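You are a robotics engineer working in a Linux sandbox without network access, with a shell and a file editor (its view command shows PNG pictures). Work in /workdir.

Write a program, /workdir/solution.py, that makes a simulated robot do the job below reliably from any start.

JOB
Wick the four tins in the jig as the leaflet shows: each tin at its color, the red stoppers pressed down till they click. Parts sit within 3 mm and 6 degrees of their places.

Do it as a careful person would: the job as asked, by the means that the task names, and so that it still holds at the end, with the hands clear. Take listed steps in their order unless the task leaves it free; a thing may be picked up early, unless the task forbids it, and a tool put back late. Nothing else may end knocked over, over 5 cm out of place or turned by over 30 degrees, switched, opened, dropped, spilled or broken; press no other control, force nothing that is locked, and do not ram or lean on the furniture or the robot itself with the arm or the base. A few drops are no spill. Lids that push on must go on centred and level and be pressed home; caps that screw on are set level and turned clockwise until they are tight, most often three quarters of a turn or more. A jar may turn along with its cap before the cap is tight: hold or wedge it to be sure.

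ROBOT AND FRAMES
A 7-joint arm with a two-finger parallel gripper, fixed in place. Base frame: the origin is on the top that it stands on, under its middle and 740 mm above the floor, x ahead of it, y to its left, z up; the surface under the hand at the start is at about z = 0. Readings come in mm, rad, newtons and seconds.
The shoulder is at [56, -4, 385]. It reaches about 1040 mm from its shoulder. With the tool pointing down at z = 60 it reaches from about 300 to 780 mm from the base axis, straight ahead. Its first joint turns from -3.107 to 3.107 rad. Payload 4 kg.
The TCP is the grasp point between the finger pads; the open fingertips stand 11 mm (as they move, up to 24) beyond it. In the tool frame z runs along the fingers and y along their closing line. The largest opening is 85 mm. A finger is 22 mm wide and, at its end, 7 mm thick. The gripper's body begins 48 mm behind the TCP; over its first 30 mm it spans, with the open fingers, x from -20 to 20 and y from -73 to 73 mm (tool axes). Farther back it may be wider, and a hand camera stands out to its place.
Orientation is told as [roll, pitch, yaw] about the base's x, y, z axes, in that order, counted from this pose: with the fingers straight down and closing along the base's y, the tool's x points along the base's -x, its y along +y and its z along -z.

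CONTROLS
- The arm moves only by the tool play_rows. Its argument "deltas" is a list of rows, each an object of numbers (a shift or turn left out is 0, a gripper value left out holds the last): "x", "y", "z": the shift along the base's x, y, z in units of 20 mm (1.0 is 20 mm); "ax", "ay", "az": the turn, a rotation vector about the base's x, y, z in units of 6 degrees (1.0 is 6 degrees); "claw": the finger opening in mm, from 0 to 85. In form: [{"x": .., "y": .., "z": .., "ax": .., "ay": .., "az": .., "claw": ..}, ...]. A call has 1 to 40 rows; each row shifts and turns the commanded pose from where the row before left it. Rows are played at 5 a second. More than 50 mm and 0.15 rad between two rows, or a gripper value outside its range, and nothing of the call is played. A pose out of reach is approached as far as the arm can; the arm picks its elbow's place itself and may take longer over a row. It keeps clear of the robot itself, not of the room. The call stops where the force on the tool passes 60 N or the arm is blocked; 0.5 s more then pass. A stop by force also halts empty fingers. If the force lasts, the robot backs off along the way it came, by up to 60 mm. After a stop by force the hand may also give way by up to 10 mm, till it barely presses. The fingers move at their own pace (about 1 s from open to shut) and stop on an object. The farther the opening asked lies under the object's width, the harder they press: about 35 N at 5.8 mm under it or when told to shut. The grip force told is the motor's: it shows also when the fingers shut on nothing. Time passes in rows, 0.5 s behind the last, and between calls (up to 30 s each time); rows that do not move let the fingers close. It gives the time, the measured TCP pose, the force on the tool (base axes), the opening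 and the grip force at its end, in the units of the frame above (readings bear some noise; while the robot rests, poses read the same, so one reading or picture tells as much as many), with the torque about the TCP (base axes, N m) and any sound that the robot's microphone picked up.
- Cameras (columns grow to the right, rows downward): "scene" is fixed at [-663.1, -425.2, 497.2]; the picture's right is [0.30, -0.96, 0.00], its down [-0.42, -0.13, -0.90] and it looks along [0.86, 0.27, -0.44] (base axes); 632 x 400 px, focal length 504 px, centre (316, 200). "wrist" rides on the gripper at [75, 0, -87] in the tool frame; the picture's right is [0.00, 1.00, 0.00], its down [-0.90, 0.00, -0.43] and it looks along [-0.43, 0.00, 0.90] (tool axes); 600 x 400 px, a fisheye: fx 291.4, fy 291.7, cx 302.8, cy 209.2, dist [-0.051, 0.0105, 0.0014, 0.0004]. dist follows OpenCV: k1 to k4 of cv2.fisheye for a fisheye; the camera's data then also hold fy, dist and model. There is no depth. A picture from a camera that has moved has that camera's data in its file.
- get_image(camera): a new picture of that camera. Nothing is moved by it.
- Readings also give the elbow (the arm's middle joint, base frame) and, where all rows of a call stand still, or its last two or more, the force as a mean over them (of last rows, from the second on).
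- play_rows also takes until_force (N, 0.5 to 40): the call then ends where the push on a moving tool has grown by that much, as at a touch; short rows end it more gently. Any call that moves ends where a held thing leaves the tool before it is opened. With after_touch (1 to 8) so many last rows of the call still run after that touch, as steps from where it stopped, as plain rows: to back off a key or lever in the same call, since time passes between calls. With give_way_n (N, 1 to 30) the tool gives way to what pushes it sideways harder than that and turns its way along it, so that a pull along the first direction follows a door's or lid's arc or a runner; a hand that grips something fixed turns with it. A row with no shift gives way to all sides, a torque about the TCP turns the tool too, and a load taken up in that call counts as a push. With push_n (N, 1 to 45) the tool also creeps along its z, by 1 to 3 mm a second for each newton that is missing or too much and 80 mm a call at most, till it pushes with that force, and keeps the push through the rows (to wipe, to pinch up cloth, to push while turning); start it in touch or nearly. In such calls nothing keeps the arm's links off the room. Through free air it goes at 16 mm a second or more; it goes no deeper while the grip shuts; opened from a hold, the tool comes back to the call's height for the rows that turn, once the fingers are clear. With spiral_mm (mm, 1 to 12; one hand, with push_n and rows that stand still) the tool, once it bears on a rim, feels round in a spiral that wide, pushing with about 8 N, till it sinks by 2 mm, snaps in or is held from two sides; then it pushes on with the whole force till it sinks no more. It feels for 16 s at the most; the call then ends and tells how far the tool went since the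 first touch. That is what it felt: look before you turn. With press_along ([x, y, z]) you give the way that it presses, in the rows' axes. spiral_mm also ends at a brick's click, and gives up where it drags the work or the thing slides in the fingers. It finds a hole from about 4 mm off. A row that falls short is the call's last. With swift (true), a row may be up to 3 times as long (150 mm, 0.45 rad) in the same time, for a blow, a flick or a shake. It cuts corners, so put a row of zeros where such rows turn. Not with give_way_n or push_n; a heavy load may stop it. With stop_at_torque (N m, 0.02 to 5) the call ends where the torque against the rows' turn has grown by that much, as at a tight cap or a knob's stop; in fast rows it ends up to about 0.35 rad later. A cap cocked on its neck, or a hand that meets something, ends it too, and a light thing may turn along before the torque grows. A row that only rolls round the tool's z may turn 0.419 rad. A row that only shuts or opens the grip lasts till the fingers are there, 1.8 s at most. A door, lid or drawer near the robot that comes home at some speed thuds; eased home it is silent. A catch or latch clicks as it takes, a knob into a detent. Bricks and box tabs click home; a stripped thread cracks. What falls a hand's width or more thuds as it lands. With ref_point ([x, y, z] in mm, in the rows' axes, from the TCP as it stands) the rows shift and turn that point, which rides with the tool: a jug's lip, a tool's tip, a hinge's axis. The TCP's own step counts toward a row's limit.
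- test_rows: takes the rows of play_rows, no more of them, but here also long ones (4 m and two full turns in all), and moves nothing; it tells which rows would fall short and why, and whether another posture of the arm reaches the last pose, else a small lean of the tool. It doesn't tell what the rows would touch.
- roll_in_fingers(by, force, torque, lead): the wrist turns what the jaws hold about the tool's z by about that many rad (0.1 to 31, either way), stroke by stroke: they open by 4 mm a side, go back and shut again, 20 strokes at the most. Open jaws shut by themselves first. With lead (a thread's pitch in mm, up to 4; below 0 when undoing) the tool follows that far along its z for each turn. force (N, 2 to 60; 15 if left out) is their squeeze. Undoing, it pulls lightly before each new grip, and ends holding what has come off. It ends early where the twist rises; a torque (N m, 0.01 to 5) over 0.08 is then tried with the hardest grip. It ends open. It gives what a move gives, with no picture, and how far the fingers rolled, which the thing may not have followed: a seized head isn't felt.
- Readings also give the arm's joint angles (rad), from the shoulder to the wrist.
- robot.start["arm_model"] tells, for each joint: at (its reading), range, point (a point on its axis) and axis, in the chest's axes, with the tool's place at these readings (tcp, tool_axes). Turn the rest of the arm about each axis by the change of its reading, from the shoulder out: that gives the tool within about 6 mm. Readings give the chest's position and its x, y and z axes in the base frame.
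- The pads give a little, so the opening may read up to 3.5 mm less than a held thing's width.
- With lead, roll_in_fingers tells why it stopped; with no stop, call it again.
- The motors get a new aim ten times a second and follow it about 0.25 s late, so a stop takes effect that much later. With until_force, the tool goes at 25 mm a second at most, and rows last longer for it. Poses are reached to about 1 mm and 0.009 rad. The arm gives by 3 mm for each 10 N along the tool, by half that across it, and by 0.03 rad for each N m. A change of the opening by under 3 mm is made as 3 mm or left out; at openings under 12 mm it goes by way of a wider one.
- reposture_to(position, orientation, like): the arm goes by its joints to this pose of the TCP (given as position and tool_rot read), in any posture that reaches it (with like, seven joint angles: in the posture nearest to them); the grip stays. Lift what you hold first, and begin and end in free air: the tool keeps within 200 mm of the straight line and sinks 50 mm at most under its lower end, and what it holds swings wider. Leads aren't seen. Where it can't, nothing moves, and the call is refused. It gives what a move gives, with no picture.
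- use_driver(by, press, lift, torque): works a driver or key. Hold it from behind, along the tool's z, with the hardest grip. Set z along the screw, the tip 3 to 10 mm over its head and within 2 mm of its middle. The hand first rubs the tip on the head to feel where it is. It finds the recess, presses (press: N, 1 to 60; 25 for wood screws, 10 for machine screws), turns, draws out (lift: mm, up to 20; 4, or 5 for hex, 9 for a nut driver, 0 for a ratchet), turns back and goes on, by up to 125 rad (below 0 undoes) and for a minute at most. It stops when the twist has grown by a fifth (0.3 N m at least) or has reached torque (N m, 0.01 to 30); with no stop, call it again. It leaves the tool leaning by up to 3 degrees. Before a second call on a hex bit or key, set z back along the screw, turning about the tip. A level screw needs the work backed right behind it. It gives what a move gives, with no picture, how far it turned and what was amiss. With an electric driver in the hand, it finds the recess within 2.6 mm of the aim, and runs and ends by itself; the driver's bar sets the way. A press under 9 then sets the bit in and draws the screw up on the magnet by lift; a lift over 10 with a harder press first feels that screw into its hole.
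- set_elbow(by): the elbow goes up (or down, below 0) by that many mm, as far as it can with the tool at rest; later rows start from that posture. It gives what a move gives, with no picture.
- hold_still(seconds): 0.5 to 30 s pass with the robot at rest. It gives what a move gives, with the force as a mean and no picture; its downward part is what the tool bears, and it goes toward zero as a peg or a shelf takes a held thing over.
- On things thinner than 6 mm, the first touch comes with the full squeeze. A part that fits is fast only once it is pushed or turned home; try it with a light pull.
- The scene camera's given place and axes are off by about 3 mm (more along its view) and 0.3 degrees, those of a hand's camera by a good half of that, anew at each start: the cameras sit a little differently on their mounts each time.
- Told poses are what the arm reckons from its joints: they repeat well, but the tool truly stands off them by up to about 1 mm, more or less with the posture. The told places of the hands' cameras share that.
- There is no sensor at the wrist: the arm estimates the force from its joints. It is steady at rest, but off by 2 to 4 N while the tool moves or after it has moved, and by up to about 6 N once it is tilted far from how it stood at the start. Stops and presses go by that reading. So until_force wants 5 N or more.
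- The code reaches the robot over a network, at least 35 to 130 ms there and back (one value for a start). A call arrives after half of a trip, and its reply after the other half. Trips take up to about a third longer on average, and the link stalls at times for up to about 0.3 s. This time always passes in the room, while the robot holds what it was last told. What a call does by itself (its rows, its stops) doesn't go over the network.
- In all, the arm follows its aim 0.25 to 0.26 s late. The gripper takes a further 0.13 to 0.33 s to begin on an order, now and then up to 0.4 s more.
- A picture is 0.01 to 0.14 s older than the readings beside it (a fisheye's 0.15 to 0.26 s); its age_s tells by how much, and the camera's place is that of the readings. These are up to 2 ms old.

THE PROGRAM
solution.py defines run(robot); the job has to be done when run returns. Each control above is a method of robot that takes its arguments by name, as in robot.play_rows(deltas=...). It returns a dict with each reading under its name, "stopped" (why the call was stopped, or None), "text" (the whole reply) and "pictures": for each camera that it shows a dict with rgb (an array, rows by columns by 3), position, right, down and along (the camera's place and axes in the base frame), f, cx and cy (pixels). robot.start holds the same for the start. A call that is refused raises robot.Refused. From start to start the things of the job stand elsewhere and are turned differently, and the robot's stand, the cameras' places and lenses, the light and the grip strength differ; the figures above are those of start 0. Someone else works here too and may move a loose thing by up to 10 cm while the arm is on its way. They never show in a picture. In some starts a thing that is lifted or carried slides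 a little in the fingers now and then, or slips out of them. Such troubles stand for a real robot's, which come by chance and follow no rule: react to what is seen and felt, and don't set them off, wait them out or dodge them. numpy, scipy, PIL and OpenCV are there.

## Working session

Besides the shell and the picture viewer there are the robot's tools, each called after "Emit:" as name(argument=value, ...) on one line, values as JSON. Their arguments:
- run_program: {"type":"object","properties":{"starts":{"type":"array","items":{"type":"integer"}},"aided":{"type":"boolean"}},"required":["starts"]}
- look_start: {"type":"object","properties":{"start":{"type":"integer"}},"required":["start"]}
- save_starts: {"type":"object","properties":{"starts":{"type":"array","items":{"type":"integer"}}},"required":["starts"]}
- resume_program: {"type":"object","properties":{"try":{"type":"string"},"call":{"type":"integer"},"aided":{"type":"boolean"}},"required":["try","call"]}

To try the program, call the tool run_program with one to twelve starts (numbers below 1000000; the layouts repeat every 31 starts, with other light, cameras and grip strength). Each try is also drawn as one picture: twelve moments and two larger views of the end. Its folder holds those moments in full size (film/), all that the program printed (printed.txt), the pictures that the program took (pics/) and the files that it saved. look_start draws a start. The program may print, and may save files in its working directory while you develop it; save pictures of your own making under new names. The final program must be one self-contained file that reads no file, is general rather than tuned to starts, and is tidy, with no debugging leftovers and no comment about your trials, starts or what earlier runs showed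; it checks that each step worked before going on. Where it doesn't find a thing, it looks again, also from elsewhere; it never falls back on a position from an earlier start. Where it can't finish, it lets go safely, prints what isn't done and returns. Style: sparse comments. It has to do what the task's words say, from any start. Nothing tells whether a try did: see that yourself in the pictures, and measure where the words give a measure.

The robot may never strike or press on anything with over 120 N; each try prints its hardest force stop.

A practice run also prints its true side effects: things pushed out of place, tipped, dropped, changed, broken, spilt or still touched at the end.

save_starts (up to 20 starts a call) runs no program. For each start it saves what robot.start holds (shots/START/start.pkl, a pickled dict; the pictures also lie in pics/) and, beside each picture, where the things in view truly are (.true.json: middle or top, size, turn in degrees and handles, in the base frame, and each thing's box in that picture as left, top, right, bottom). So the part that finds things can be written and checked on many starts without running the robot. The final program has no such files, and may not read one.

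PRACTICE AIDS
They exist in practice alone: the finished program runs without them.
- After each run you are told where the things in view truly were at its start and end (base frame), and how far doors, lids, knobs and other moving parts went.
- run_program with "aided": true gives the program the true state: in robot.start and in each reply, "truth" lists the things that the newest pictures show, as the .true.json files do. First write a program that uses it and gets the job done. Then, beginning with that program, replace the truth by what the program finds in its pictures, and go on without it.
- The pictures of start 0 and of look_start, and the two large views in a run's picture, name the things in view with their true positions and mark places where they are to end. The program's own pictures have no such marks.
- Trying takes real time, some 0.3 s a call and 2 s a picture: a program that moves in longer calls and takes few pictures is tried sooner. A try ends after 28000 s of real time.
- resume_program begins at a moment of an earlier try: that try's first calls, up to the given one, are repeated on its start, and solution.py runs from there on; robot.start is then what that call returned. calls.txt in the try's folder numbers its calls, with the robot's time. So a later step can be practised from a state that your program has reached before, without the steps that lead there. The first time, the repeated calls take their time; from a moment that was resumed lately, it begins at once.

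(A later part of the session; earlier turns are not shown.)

```bash
cd /workdir && wc -l src/*.py && cat src/j_job.py
```

```text
  132 src/a_head.py
  167 src/b_view.py
   80 src/c_jig.py
  119 src/d_match.py
  291 src/e_scan.py
   36 src/f_hand.py
  203 src/g_arm.py
  200 src/h_plan.py
  212 src/i_bench.py
  298 src/j_job.py
 1738 total
# Heights over a seat: from which a part is felt down, at which it has caught, and at which it can be shifted.
HOVER = {"tin": 22.0, "wick": 48.0, "bar": 52.0, "stopper": 40.0, "spot": 20.0}
CAUGHT = {"tin": 3.2, "wick": 7.0, "bar": 7.0, "stopper": 7.0}
FREE = {"tin": 16.0, "wick": 5.0, "bar": 2.0, "stopper": 2.0}
TRIES = 8


class Job:
    def __init__(self, robot):
        self.arm = Arm(robot)
        self.bench = Bench(self.arm)
        self.grip = None
        self.laid_aside = None

    def round_seat(self, seat, *ignored):
        stack = [thing for thing in self.bench.seated() if apart(thing.foot, seat.foot) < 10]
        return self.bench.obstacles(*stack, *ignored)

    def plan(self, thing, seat):
        return plan_grip(self.arm, thing, seat, self.round_seat(thing, thing), self.round_seat(seat, thing))

    def hover(self, thing, seat):
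        grip = self.plan(thing, seat)
        if not grip:
            raise Trouble(f"there is no way to grip the {thing.kind}")
        self.arm.set_claw(grip.opening)
        self.bench.travel(grip.pose.at_height(max(LOOK_Z, grip.pose.tcp[2] + 40)))
        return grip

    def check_grip(self):
        kind, width = self.grip.held.kind, self.grip.width
        if not max(1.0, width - min(4.5, 0.6 * GRIPS[kind][2])) < self.arm.gap < width + 2.5:
            raise Trouble(f"the {kind} is not in the fingers")

    @staticmethod
    def update(thing, seen):
        if seen.score < LIKELY:
            raise Trouble(f"the {thing.kind} is no longer where it was")
        thing.foot, thing.axes = seen.foot - UP * seen.lowest * (seen.lowest < 2), seen.axes

    def take(self, thing, seat):
        arm = self.arm
        thing.doubtful, upright = True, thing.lean < 8
        if upright:
            self.hover(thing, seat)
            tag('pre', thing.kind) #DBG
            seen = locate(thing, self.bench.look_round(), 10)
            note('pre', seen, thing) #DBG
            self.update(thing, seen)
        grip = self.hover(thing, seat)
        arm.move(grip.pose, step=5, until_force=12)
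        tag('at', thing.kind) #DBG
        view = arm.look()
        seen = refine(search(thing, [view], 5), [view], [AHEAD, LEFT])
        note('at', seen, thing) #DBG
        if seen.score < (0.25 if upright else 0.15) or (upright and apart(seen.foot, thing.foot) > 4):
            raise Trouble(f"the {thing.kind} is no longer where it was")
        arm.set_claw(max(0.0, grip.width - GRIPS[thing.kind][2]))
        if upright:
            grip.held.foot += (seen.foot - thing.foot) @ grip.pose.axes * [0.5, 0, 0.5]
        self.grip = grip
        self.check_grip()
        self.bench.loose.remove(thing)
        self.bench.draw_out(grip.held)

    def measure_held(self):
        tag('over', self.grip.held.kind) #DBG
        views, pose = [self.arm.look()], self.arm.pose
        self.check_grip()
        thing, (x, y, z) = pose.in_room(self.grip.held), pose.axes.T
        slides = np.arange(-9, 9.1, 0.75)
        scores = Match(thing, views)(thing.foot + np.outer(slides, z), thing.axes) - 0.008 * abs(slides)
        spins = [0.4 * y] * (thing.kind in ("tin", "bar")) + [UP] * (self.grip.width > 70)
        seen = refine(replace(thing, foot=thing.foot + slides[scores.argmax()] * z), views, [x / 4, 0.4 * y, z], spins)
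        note('over', seen, thing) #DBG
        if apart(seen.foot, thing.foot) > 6 or seen.score < 0.2:
            raise Trouble(f"the {thing.kind} has slid in the fingers")
        moved = np.linalg.norm(seen.foot - thing.foot) > 3.5 or np.linalg.norm(seen.axes - thing.axes) > 0.06
        if moved or thing.kind == "tin":
            self.grip.held = pose.in_hand(seen)

    def feel_down(self, pose, below=7.0):
        """Go down till the held thing rests; gives how far over the pose that is."""
        self.arm.follow(pose.moved(-below * UP), step=2.5, until_force=6)
        self.check_grip()
        return self.arm.pose.tcp[2] - pose.tcp[2]

    def insert(self, pose):
        """Feel the held thing into its seat; where it catches, try a little to each side."""
        arm = self.arm
        for shift in (*np.zeros((2, 3)), *(1.2 * circle(4)), *(2.5 * circle(6))):
            goal = pose.moved(turn(UP, pose.yaw) @ shift)
            arm.move(goal.at_height(arm.aim.tcp[2]))
            height = self.feel_down(goal)
            if abs(height) > 2: print('  %s dz %.1f' % (self.grip.held.kind, height), shift[:2].round(1), 'tilt %d' % pose.tilt) #DBG
            if height < CAUGHT[self.grip.held.kind]:
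                return
            arm.move(arm.aim.moved(4 * UP))
        raise Trouble(f"the {self.grip.held.kind} does not go into its seat")

    def release(self):
        self.arm.set_claw(release_opening(self.grip.width))
        self.grip = None
        self.arm.rise(LOOK_Z + 5)

    def carry(self, seat):
        held = self.grip.held
        pose, _ = plan_setting(self.arm, held, self.grip.width, seat, self.round_seat(seat))
        if not pose:
            raise Trouble(f"there is no way to set the {held.kind} down")
        self.bench.travel(pose.moved(HOVER[seat.kind] * UP), held)
        return pose

    def put_aside(self):
        spot = self.bench.free_spot(self.arm.pose.in_room(self.grip.held))
        self.feel_down(self.carry(spot), below=12)
        self.laid_aside = replace(self.arm.pose.in_room(self.grip.held), doubtful=True)
        self.bench.loose.append(self.laid_aside)
        print('  aside', self.grip.held.kind, 'tilt %d -> %d lean %d low %.1f' % (self.grip.pose.tilt, self.arm.aim.tilt, self.bench.loose[-1].lean, self.bench.loose[-1].lowest)) #DBG
        self.release()

    def examine(self, thing):
        tag('exam', thing.kind) #DBG
        seen = settle(thing, self.bench.look_closely(thing), 12.5)
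        # The two ends of a lying stopper look much alike.
        if thing is self.laid_aside and thing.kind == "stopper" and seen.axes[:2, 2] @ thing.axes[:2, 2] < -0.7:
            seen = seen.posed(seen.axes @ turn(AHEAD, 180))
        note('exam', seen, thing) #DBG
        self.update(thing, seen)
        thing.doubtful = False

    def move_aside(self, thing):
        if thing.doubtful:
            self.examine(thing)
        self.take(thing, self.bench.free_spot(thing))
        self.put_aside()

    def make_room(self):
        """Move aside the parts that the filled jig would hem in."""
        bench = self.bench
        tall = [thing for thing in bench.loose if thing.kind in ("tin", "wick")]
        filled = [bench.seat(kind, pocket).surface for kind in PARTS for pocket in range(len(POCKET_X))]
        for thing in [thing for thing in bench.loose if thing not in tall]:
            spot = bench.free_spot(thing)
            now = self.plan(thing, spot)
            crowd = np.vstack([bench.obstacles(thing, *tall), *filled])
            later = plan_grip(self.arm, thing, spot, crowd, bench.obstacles(thing))
            if now and not (later and later.cost < now.cost + 5):
                print('  early', thing.kind, thing.foot.round(), round(now.cost), later and round(later.cost)) #DBG
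                self.move_aside(thing)

    def click_home(self, seat):
        """Press the stopper down, first in the grip and then with the fingertips, till it clicks."""
        arm = self.arm
        if not arm.clicked_at(seat.foot):
            arm.press(21)
        if not arm.clicked_at(seat.foot):
            top = Pose(seat.world(UP * SIZE["stopper"][2]), arm.aim.axes)
            top = top.moved(-top.axes @ [11 * np.clip(top.tilt / 8, -1, 1), 0, tip_depth(7)])
            arm.set_claw(release_opening(self.grip.width))
            arm.move(top.moved(4 * UP))
            arm.set_claw(7)
            arm.move(top.moved(0.5 * UP))
            arm.press(48)
            arm.move(top.moved(5 * UP))
            print('  top press', arm.clicked_at(seat.foot), 'tilt %d' % top.tilt) #DBG

    def choose(self, seat):
        """The part that is easiest to bring to the seat; if need be, one is first stood up within easy reach."""
        for _ in range(10):
            parts = self.bench.parts_for(seat)
            grips = {thing: grip for thing in parts if not thing.doubtful and (grip := self.plan(thing, seat))}
            if grips:
                return min(grips, key=lambda thing: grips[thing].cost)
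            if doubtful := [thing for thing in parts if thing.doubtful]:
                self.examine(doubtful[0])
            elif movable := [thing for thing in parts if self.plan(thing, self.bench.free_spot(thing))]:
                self.move_aside(movable[-1])
            else:
                break
        raise Trouble(f"no {seat.kind} was found within reach")

    def clear_seat(self, seat):
        radius = POCKET_R + (4 if seat.kind == "tin" else -3)
        for thing in list(self.bench.loose):
            points = thing.surface[thing.surface[:, 2] > POCKET_FLOOR]
            if (np.linalg.norm((points - seat.foot)[:, :2], axis=1) < radius).any():
                self.move_aside(thing)

    def fit(self, seat, wick):
        """Bring a part to its seat, or right the one that is there."""
        aim = replace(seat, foot=at_height((seat.foot + wick.foot) / 2, seat.foot[2])) if wick else seat
        if thing := self.bench.part_at(seat):
            print('  righting', thing.kind, (thing.foot - seat.foot).round(1), round(thing.lean), round(wrap(thing.yaw - seat.yaw, 180))) #DBG
            self.take(thing, aim)
            self.arm.move(self.arm.aim.moved(FREE[seat.kind] * UP))
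        else:
            self.clear_seat(seat)
            self.take(self.choose(seat), aim)
            self.carry(aim)
        self.measure_held()
        self.insert(pose_to_set(self.grip.held, aim, self.arm.aim.yaw))
        if seat.kind == "stopper":
            self.click_home(aim)
        self.release()

    def straighten(self, thing, seat):
        """Pinch a part that lies under another one, and ease it back to its seat."""
        print('  straighten', thing.kind, (thing.foot - seat.foot).round(1), round(thing.lean), round(wrap(thing.yaw - seat.yaw, 180)), round(thing.score, 2)) #DBG
        arm, grip = self.arm, self.hover(thing, seat)
        arm.move(grip.pose, step=5, until_force=8)
        arm.set_claw(max(0.0, grip.width - GRIPS[thing.kind][2]))
        arm.follow(pose_to_set(grip.held, seat, grip.pose.yaw), step=2, until_force=15)
        arm.set_claw(grip.opening)
        arm.rise(LOOK_Z + 5)

    def let_go(self):
        arm = self.arm
        if self.grip:
            with suppress(Trouble):
                self.check_grip()
                self.put_aside()
        if self.grip:
            with suppress(Trouble):
                self.check_grip()
                self.feel_down(arm.aim.at_height(20))
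            self.release()
        arm.rise(TRAVEL_Z)

    @contextmanager
    def recovering(self):
        """After any trouble, free the hand and find out anew where everything is."""
        try:
            yield
        except Trouble as trouble:
            print(f"Looking again: {trouble}.")
            self.let_go()
            tag('tour') #DBG
            self.bench.survey_again()

    def is_home(self, thing, seat):
        return thing and sits_well(thing, seat) and (seat.kind != "stopper" or self.arm.clicked_at(seat.foot))

    def advance(self, pocket):
        """Seat a pocket's next part; it counts as done once it and the part under it are seen to sit well."""
        bench, stack = self.bench, self.bench.stacks[pocket]
        seat, under = (bench.seat(PARTS[len(stack) - k], pocket) for k in (0, 1))
        if self.is_home(thing := bench.part_at(seat), seat):
            views = bench.look_closely(seat)
            bench.loose.remove(thing)
        else:
            self.fit(seat, stack.get("wick"))
            tag('post', seat.kind, pocket) #DBG
            views = bench.look_round()
        thing = inspect(seat, views)
        note('post', thing, seat) #DBG
        if thing.score < LIKELY:
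            raise Trouble(f"the {seat.kind} is not at its seat")
        bench.loose.append(thing)
        if not self.is_home(thing, seat):
            return
        if seat.kind == "bar" and (wick := leaning_wick(thing, views)):
            self.straighten(wick, under)
        elif seat.kind == "stopper" and (bar := crooked_bar(under, views)):
            self.straighten(bar, under)
        else:
            stack[seat.kind] = bench.loose.pop()

    def work(self):
        tag('tour') #DBG
        self.bench.set_up()
        tag('cal', self.bench.jig.foot, self.bench.jig.yaw, self.arm.mount) #DBG
        for _ in range(TRIES):
            with self.recovering():
                self.make_room()
                break
        tries = Counter()
        while steps := [(len(stack), pocket) for pocket, stack in enumerate(self.bench.stacks)
                        if len(stack) < len(PARTS) and tries[len(stack), pocket] < TRIES]:
            step, pocket = min(steps)
            tries[step, pocket] += 1
            with self.recovering():
                self.advance(pocket)


def run(robot):
    job = Job(robot)
    try:
        job.work()
    except Exception as error:
        print(f"Stopped: {error}.")
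        if not isinstance(error, Trouble): raise #DBG
    with suppress(Trouble, robot.Refused):
        job.let_go()
        job.arm.rise(REST_Z)
    missing = [f"{kind} at pocket {pocket + 1}" for kind in PARTS
               for pocket, stack in enumerate(job.bench.stacks) if kind not in stack]
    print("Not done: " + ", ".join(missing) if missing else "All four tins are wicked.")
```

```bash
cd /workdir && cat src/h_plan.py src/i_bench.py
```

```text
# How far behind the fingertips a thing is gripped, its width there, and the squeeze.
GRIPS = {"tin": (10.0, 58.1, 3.1), "wick": (9.0, 2.4, 2.4), "bar": (5.0, 16.0, 5.0), "stopper": (4.5, 16.0, 16.0)}
ROOMY, TIGHT = 8.0, 1.2


@dataclass(eq=False)
class Grip:
    pose: Pose
    held: Thing
    width: float
    opening: float
    cost: float
    exact: bool


@cache
def skin(kind):
    """Points over the parts of a thing that the hand could meet."""
    if kind == "stand":
        edge = rectangle((208, 348), 8)[0] + [16, 46, 0]
        return np.vstack([sheet((-88, 120), (-128, 220), 100, 12), *(edge + UP * z for z in range(10, 101, 15)),
                          tube(62, range(100, 450, 12), 32) + [60, 0, 0],
                          tube(37, range(100, 450, 12), 16) + [-57, 175, 0]])
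    if kind == "wall":
        return sheet((-520, 520), (0, 800), WALL_Y, 25)[:, [0, 2, 1]]
    if kind == "jig":
        half = np.array(JIG_SIZE) / 2
        top = sheet((-half[0], half[0]), (JIG_SHIFT - half[1], JIG_SHIFT + half[1]), JIG_TOP, 4)
        solid = np.hypot(top[:, :1] - POCKET_X, top[:, 1:2]).min(1) > POCKET_R
        tab = sheet((half[0], half[0] + 22), (-12, 12), 6, 4)
        walls = rectangle(JIG_SIZE, 5)[0] + [0, JIG_SHIFT, 0]
        return np.vstack([top[solid], tab, tab * [-1, 1, 1], walls + 7 * UP, walls + 14 * UP])
    length, width, height = SIZE[kind]
    if kind == "wick":
        return np.vstack([tube(length / 2, [1], 16), tube(1.5, np.linspace(0, height, 20), 4)])
    if kind in ("tin", "stopper"):
        return tube(length / 2, np.linspace(0, height, int(height / 5) + 1), int(length))
    face = sheet((-length / 2, length / 2), (-width / 2, width / 2), 0, 3 + width / 80)
    if kind == "leaflet":
        sides, down = face[abs(face[:, 0]) > length / 2 - 1], turn(AHEAD, LEAFLET_LEAN) @ -UP
        return np.vstack([face, *(sides + down * depth for depth in range(12, 260, 12))])
    return np.vstack([face, face + UP * height])


def clearance(pose, width, opening, obstacles, held=None, enough=ROOMY):
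    """The least room round the hand while its fingers go between two openings."""
    tip = tip_depth(width)
    boxes = [box((-11, 11), (-opening / 2 - 7.5, opening / 2 + 7.5), (tip - 38, tip)), *hand_boxes(opening)]
    if held:
        points = held.surface
        boxes.append(box(*zip(points.min(0), points.max(0))))
    middles, halves = map(np.array, zip(*boxes))
    body = middles[:, 2] < -48
    halves = halves + 2.0 * body[:, None]
    lowest = pose.tcp[2] + middles @ pose.axes[2] - halves @ abs(pose.axes[2])
    local = pose.axes.T @ (obstacles - pose.tcp).T
    for k, (low, high) in enumerate(zip((middles - halves).min(0), (middles + halves).max(0))):
        local = local[:, (local[k] > low - enough) & (local[k] < high + enough)]
    outside = np.maximum.reduce([abs(local[k] - middles[:, k, None]) - halves[:, k, None] for k in range(3)])
    return min(outside.min(initial=enough), lowest[body].min())


def cramp(room):
    return ROOMY - room + 2 * max(0.0, 3 - room)


def holds_on(thing):
    """Where level jaws can close on a thing: point, heading, skew, offset, width there, and cost."""
    width, axis = GRIPS[thing.kind][1], thing.axes[:, 2]
    if thing.kind == "bar":
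        sides = ((80.0, 0.15, (0, -6, 6), (0, -4, 4), 3),
                 (width, 0.72, (0, -15, 15, -28, 28), (0, -12, 12, -22, 22, -30, 30), 0),
                 (SIZE["bar"][2] - BAR_FEET, 0.72, (0, -20, 20), (-16, 16), 3))
        for (across, slope, skews, offsets, cost), line in zip(sides, thing.axes.T):
            for side, skew, offset in itertools.product((-90, 90), skews, offsets):
                if abs(line[2]) < slope:
                    yield thing.middle + 2.5 * axis, bearing(line) + side, skew, offset, across, cost
        return
    offsets = (0, -4, 4, -6.5, 6.5)
    if abs(axis[2]) < 0.3:
        point, across = thing.middle, SIZE[thing.kind][2]
        if thing.kind == "wick":
            point, across = thing.world(UP) + 12 * UP, 2.0
        for side, skew, offset in itertools.product((-90, 90), (0, -15, 15), offsets):
            yield point, bearing(axis) + side, skew, offset, across, 6
    if thing.kind == "wick":
        heights = (27.0, 10.0, -4.0, -14.0) if thing.lean > 8 else (27.0,)
    else:
        heights = (axis[2] * (12.0 if thing.kind == "tin" else 1.5),)
    if abs(axis[2]) > 0.99:
        ways = itertools.product(np.arange(0, 360, 7.5), [0])
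    else:
        ways = itertools.product((bearing(axis), bearing(-axis)), (0, -15, 15))
    for (yaw, skew), height, offset in itertools.product(ways, heights, offsets):
        yield thing.middle + height * axis, yaw, skew, offset, width, 0.05 * (heights[0] - height)


def grips_on(thing, obstacles):
    """Ways to take a thing, best first; only an exact one is good enough to seat it."""
    depth, options = GRIPS[thing.kind][0], []
    for point, yaw, skew, offset, width, cost in holds_on(thing):
        along = (thing.axes if thing.kind == "bar" and width < 70 else turn(UP, yaw))[:, 0]
        high = thing.kind == "wick" and thing.local(point)[2] > 60 and thing.lean < 75
        exact = (thing.lean < 8 or high) and abs(skew) <= 15 and abs(offset) <= 22
        point = point + offset * along
        under = (abs(obstacles - point)[:, :2].max(1) < 9) & (obstacles[:, 2] < point[2])
        room = point[2] - max(obstacles[under, 2].max(initial=0), thing.lowest)
        cost += 0.3 * abs(skew) + np.sqrt(abs(offset)) + 3 * max(0.0, 7.5 - room)
        plays = (20,) if width < 5 else (13,) if width > 70 else (13, 7)
        options += [(cost + 0.12 * abs(tilt) + 2 * (play < 10), tilt, play, point, yaw, skew, width, room, exact)
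                    for tilt, play in itertools.product(range(-52, 53, 4), plays)]
    for cost, tilt, play, point, yaw, skew, width, room, exact in sorted(options, key=lambda option: option[0]):
        corner = depth * np.cos(np.radians(tilt)) + 11 * abs(np.sin(np.radians(tilt)))
        middle = point + UP * max(0.0, corner - max(room - 2.2, min(room, 4.0)))
        pose, square = (Pose.of(middle, heading, tilt) for heading in (yaw + skew, yaw))
        pose, square = (p.moved(p.axes[:, 2] * (depth - tip_depth(width))) for p in (pose, square))
        yield Grip(pose, square.in_hand(thing), width, min(85.0, width + play + 0.45 * abs(skew)), cost, exact)


def tilt_to_raise(way):
    return np.degrees(np.arctan2(-way[0], -way[2]))


def resting_tilts(held):
    """Tilts at which the held thing can be left on the table, and their costs: best upright, else on its side."""
    top = held.axes[:, 2]
    side = held.axes[:, 1] if held.kind == "bar" else UP if abs(top[1]) > 0.72 else np.cross(LEFT, top)
    for way, cost in ((top, 0), (side, 30), (-side, 30), (-top, 60)):
        tilt = tilt_to_raise(way)
        for short in (0, 5) if held.kind == "wick" else (0, 10, 20):
            if abs(way[1]) < 0.72 and (not short or abs(tilt) > 30):
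                yield tilt - np.sign(tilt) * short, cost + 0.4 * short


def pose_to_set(held, seat, yaw, tilt=None):
    """The tool pose that rests the held thing on a seat, upright unless a tilt is given."""
    pose = Pose.of(seat.foot, yaw, tilt_to_raise(held.axes[:, 2]) if tilt is None else tilt)
    if seat.kind == "bar":
        pose = pose.turned(wrap(seat.yaw - pose.in_room(held).yaw, 180))
    thing = pose.in_room(held)
    return pose.moved(seat.foot - (at_height(thing.middle, thing.lowest) if seat.kind == "spot" else thing.foot))


def carry_height(pose, held):
    lowest = pose.in_room(held).lowest
    return max(TRAVEL_Z, pose.tcp[2] - lowest + CARRY_Z)


def release_opening(width):
    return min(85.0, width + 12)


def can_lean(arm, place, yaw, tilt, obstacles):
    pose = Pose.of(at_height(place, 30), yaw, tilt)
    return arm.reaches(pose, pose.moved(160 * UP), spare=12) and clearance(pose, 16, 85, obstacles) > 6


def plan_setting(arm, held, width, seat, obstacles, spare=0.0):
    best = None, np.inf
    tilts = resting_tilts(held) if seat.kind == "spot" else [(tilt_to_raise(held.axes[:, 2]), 0)]
    for (tilt, cost), yaw in itertools.product(tilts, range(0, 360, 180 if seat.kind == "bar" else 15)):
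        cost += 0.002 * tilt ** 2
        if abs(tilt) > 60 or cost >= best[1]:
            continue
        pose = pose_to_set(held, seat, seat.yaw + yaw, tilt)
        if arm.reaches(pose, pose.at_height(carry_height(pose, held)), spare=spare):
            room, thing = clearance(pose, width, release_opening(width), obstacles), pose.in_room(held)
            cost += cramp(room) + 0.004 * abs(arm.joints(pose)[6] - arm.last_joint)
            if 45 < thing.lean < 135:
                top = thing.world(UP * SIZE[held.kind][2])
                cost += 20 * (not can_lean(arm, top, bearing(thing.axes[:, 2]), -50, obstacles))
            if room > TIGHT + spare / 4 and cost < best[1]:
                best = pose, cost
    return best


def plan_grip(arm, thing, seat, obstacles, seat_obstacles):
    """The best grip that both takes the thing and can set it on the seat."""
    best, least, settings = None, np.inf, {}
    for grip in grips_on(thing, obstacles):
        pose, held = grip.pose, grip.held
        key = grip.width, round(pose.tilt), round(held.axes[0, 2], 1), round(held.foot[0] / 10)
        if grip.cost >= least:
            break
        if (grip.cost + settings.get(key, 0) >= least or not (grip.exact or seat.kind == "spot")
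                or not arm.reaches(pose, pose.at_height(carry_height(pose, held)))):
            continue
        room = clearance(pose, grip.width, grip.opening, obstacles)
        if room < TIGHT:
            continue
        if key not in settings:
            settings[key] = plan_setting(arm, held, grip.width, seat, seat_obstacles, spare=6)[1]
        spin = arm.joints(pose)[6]
        turning_back = apart(pose.tcp, arm.aim.tcp) < 40 and abs(spin - arm.last_joint) > 30
        cost = grip.cost + cramp(room) + settings[key] + 0.004 * abs(spin) + 4 * turning_back
        if cost < least:
            best, least = replace(grip, cost=cost), cost
    return best


# Where the hand looks from, in the jig's frame: x, y, height, heading and tilt.
STATIONS = ((0, 20, 240, -70, 5), (-280, 0, 240, -60, 5), (-110, -100, 175, 0, 0), (-300, -110, 230, 70, 5),
            (-210, 50, 220, 90, 10), (0, -90, 190, 90, 0), (250, 60, 230, 90, 5), (300, -110, 230, 110, 0),
            (100, -100, 175, 180, 0), (280, 20, 240, -110, 5))
MORE_STATIONS = ((-340, -170, 200, 110, 0), (-340, 90, 200, 0, 0), (-180, -60, 165, -30, 0), (-50, -70, 165, -140, 0),
                 (60, -70, 165, -40, 0), (190, -60, 165, -150, 0), (90, 120, 200, 0, 0), (340, 150, 200, 180, 0),
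                 (350, -190, 200, 70, 0))


class Bench:
    """What stands where on the table, and how the hand gets round it."""

    def __init__(self, arm):
        self.arm = arm
        self.jig = None
        self.colours = []
        self.fixed = [Thing("stand", np.zeros(3))]
        self.loose = []
        self.mishaps = 0
        self.stacks = [{} for _ in POCKET_X]

    def seated(self):
        return [thing for stack in self.stacks for thing in stack.values()]

    def obstacles(self, *ignored):
        return np.vstack([thing.surface for thing in self.fixed + self.loose + self.seated() if thing not in ignored])

    def seat(self, kind, pocket):
        return Thing(kind, self.jig.world([POCKET_X[pocket], 0, SEAT_Z[kind]]), turn(UP, self.jig.yaw + 90),
                     self.colours[pocket] if kind == "tin" else "")

    def parts_for(self, seat):
        return [thing for thing in self.loose if (thing.kind, thing.colour) == (seat.kind, seat.colour)]

    def part_at(self, seat):
        return next((thing for thing in self.parts_for(seat)
                     if np.linalg.norm(thing.foot - seat.foot) < 9 and thing.lean < 15), None)

    def free_spot(self, thing):
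        spots, obstacles = self.jig.world(sheet((-400, 400), (-170, 180), 0, 15)), self.obstacles(thing)
        room = cKDTree(obstacles[:, :2]).query(spots[:, :2])[0]
        radius = np.linalg.norm((spots - self.arm.shoulder)[:, :2], axis=1)
        merit = (np.minimum(room, 85) - np.maximum(abs(radius - 470) - 150, 0)
                 - 0.02 * np.linalg.norm(spots - thing.middle, axis=1))
        if thing.lean > 30:
            tried = []
            for k in np.argsort(-merit):
                if len(tried) < 30 and all(apart(spots[k], spots[other]) > 40 for other in tried):
                    tried.append(k)
                    merit[k] += 25 * min(3, *(sum(can_lean(self.arm, spots[k], yaw, tilt, obstacles)
                                                  for yaw in range(0, 360, 20)) for tilt in (-50, 42)))
        return Thing("spot", spots[merit.argmax()])

    def draw_out(self, held):
        """Draw a held thing out from under the stand's edge, so that it can be lifted."""
        arm, stand, obstacles = self.arm, cKDTree(skin("stand")[:, :2]), self.obstacles()

        def is_out(pose):
            return stand.query(pose.in_room(held).surface[:, :2])[0].min() > 9

        if not is_out(arm.aim):
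            poses = (arm.aim.moved(far * way + 25 * UP) for far in (12, 24, 36, 48) for way in circle(12))
            arm.move(max(filter(is_out, poses), default=arm.aim,
                         key=lambda pose: round(clearance(pose, arm.gap, arm.gap, obstacles))), step=10)

    def route(self, goal, held):
        arm, obstacles, routes = self.arm, self.obstacles(), []
        least = max(carry_height(pose, held) for pose in (arm.aim, goal)) if held else TRAVEL_Z
        choices = itertools.product(range(0, 241, 30), (0, -10, -100, 100, -200))
        for extra, detour in sorted(choices, key=np.linalg.norm):
            stops = [arm.within_reach(pose.at_height(max(least + extra, pose.tcp[2]))) for pose in (arm.aim, goal)]
            if detour:
                middle = arm.between(*stops, 0.5)
                stops.insert(1, arm.within_reach(middle.moved(detour * arm.outward(middle))))
                if not arm.reaches(stops[1]):
                    continue
            room = [min(clearance(pose, arm.gap, arm.gap, obstacles, held, 22), pose.tcp[2] - least + 45)
                    for leg in zip(stops, stops[1:]) for pose in arm.swept(*leg)]
            routes.append((round(min(room)), stops))
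            if min(room) > max(6, min(room[0], room[-1]) - 3):
                break
        if max(r[0] for r in routes) < 7: print('  way', [r[0] for r in routes]) #DBG
        room, stops = max(routes, key=lambda route: route[0])
        if room < -3:
            raise Trouble("there is no clear way")
        return stops

    def travel(self, goal, held=None):
        arm = self.arm
        if apart(arm.aim.tcp, goal.tcp) > 15 or np.linalg.norm(arm.aim.axes - goal.axes) > 0.22:
            start, *stops = self.route(goal, held)
            arm.rise(start.tcp[2])
            for stop in stops:
                arm.swing(stop)
        if np.linalg.norm(arm.aim.tcp - goal.tcp) + 100 * np.linalg.norm(arm.aim.axes - goal.axes) > 0.2:
            arm.move(goal)

    def look_round(self):
        arm, middle, obstacles, views = self.arm, self.arm.aim, self.obstacles(), []
        for side, up in ((-45, 0), (45, 0), (0, 0), (0, 40)):
            pose = arm.within_reach(middle.moved(side * middle.axes[:, 1] + up * UP))
            if len(views) < 2 and (not side or clearance(pose, arm.gap, arm.gap, obstacles, enough=15) > 12):
                arm.move(pose)
                views.append(arm.look())
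        arm.move(middle)
        return views

    def look_closely(self, thing):
        poses, outward = [], bearing(thing.middle - self.arm.shoulder)
        for way in circle(6):
            yaw = outward + 180 + np.clip(wrap(bearing(way) - outward), -100, 100)
            pose = Pose.of(at_height(thing.middle + 115 * way, LOOK_Z + 10), yaw, 0)
            poses.append(pose.moved(-CAMERA_AT[0] * pose.axes[:, 0]))
        return self.look_from_all(poses)

    def search_jig(self):
        self.jig = find_jig(self.arm.look())
        for radius, side in itertools.product((330, 450), np.subtract((35, 0, -40, 70, -80), 12 * self.mishaps)):
            if self.jig:
                return
            place = at_height(self.arm.shoulder + turn(UP, side)[:, 0] * radius, 300)
            if pose := self.arm.nearest_reachable(Pose.of(place, side + 25, -8)):
                with suppress(Trouble):
                    self.arm.rise(300)
                    self.travel(pose)
                    self.jig = find_jig(self.arm.look())
        if not self.jig:
            raise Trouble("the jig was not found")

    def look_from_all(self, poses):
        arm, obstacles, views = self.arm, self.obstacles(), []
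        arm.rise(TRAVEL_Z)
        poses = filter(None, map(arm.nearest_reachable, poses))
        for pose in sorted(poses, key=lambda pose: -arm.last_joint * arm.joints(pose)[6]):
            for raised in (pose.moved(up * UP) for up in (0, 40, 80)):
                if clearance(raised, 85, 85, obstacles) >= ROOMY and arm.reaches(raised):
                    with suppress(Trouble):
                        self.travel(raised)
                        arm.set_claw(85)
                        views.append(arm.look())
                    break
        if len(views) < 2:
            raise Trouble("there is no room to look")
        return views

    def tour(self, stations):
        shift = turn(UP, 137 * self.mishaps)[:, 0] * min(20, 10 * self.mishaps)
        return self.look_from_all(Pose.of(self.jig.world(shift + [x, y, z]), self.jig.yaw + heading + shift[0], tilt)
                                  for x, y, z, heading, tilt in stations)

    def measure_jig(self):
        stand = self.fixed[0]
        for _ in range(3):
            with suppress(Trouble):
                self.search_jig()
                self.fixed = [stand, replace(self.jig, kind="wall"), *(leaflet_at(self.jig, x) for x in (-60, 60))]
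                views = self.tour(STATIONS)
                jig, mount, error = calibrate(views, self.jig)
                if error < 0.8:
                    self.jig, self.arm.mount, self.fixed = jig, mount, [stand, jig]
                    return views
            self.mishaps += 1
        raise Trouble("the jig was not found")

    def set_up(self):
        self.arm.leave_pole()
        views = self.measure_jig()
        scan = Scan(views, self.jig, self.fixed)
        self.fixed += [scan.leaflet(), *scan.find("rest", 1), replace(self.jig, kind="wall")]
        self.colours = [TIN_COLOURS[k] for k in linear_sum_assignment(label_costs(views, self.jig))[1]]
        self.survey(views)

    def survey_again(self):
        """After a mishap; a seated part that has been knocked counts as loose again."""
        def stands(thing, views):
            seen = inspect(thing, views)
            print('  stands?', thing.kind, round(seen.score, 2), (seen.foot - thing.foot).round(1), round(seen.lean)) if not (seen.score > 0.25 and sits_well(seen, thing)) else 0 #DBG
            return seen.score > 0.25 and sits_well(seen, thing)

        self.mishaps += 1
        views = self.tour(STATIONS)
        for pocket, stack in enumerate(self.stacks):
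            if stack:
                top, *over = (self.seat(kind, pocket) for kind in PARTS[len(stack) - 1:len(stack) + 1])
                covered = any(inspect(seat, views).score > SURE for seat in over)
                if not (covered or stands(top, views) or stands(top, self.look_closely(top))):
                    stack.popitem()
        self.survey(views)

    def survey(self, views):
        if not self.take_stock(views):
            self.take_stock(views + self.tour(MORE_STATIONS), thorough=True)

    def take_stock(self, views, thorough=False):
        seats = [self.seat(kind, pocket) for kind in ("tin", "stopper", "bar", "wick")
                 for pocket, stack in enumerate(self.stacks) if kind not in stack]
        scan = Scan(views, self.jig, self.fixed + self.seated(), seats)
        missing, found = Counter((seat.kind, seat.colour) for seat in seats), []
        for fallen in (False, True)[:1 + thorough]:
            new = [thing for (kind, colour), count in missing.items()
                   for thing in scan.find(kind, count, colour, fallen)]
            for thing in new:
                unmoved = any(apart(thing.foot, old.foot) < 3 and not old.doubtful for old in self.parts_for(thing))
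                thing.doubtful = fallen or (self.mishaps > 0 and not unmoved)
            missing -= Counter((thing.kind, thing.colour) for thing in new)
            found += new
        self.loose = found
        self.scan = scan if __name__ == 'lib' else None #DBG
        print('  stock', len(self.loose), '/', len(seats), 'min %.2f' % min([t.score for t in self.loose] + [1]), *['%s%s l%d' % (t.kind, t.middle.round(), t.lean) for t in self.loose if t.doubtful]) #DBG
        return not missing
```

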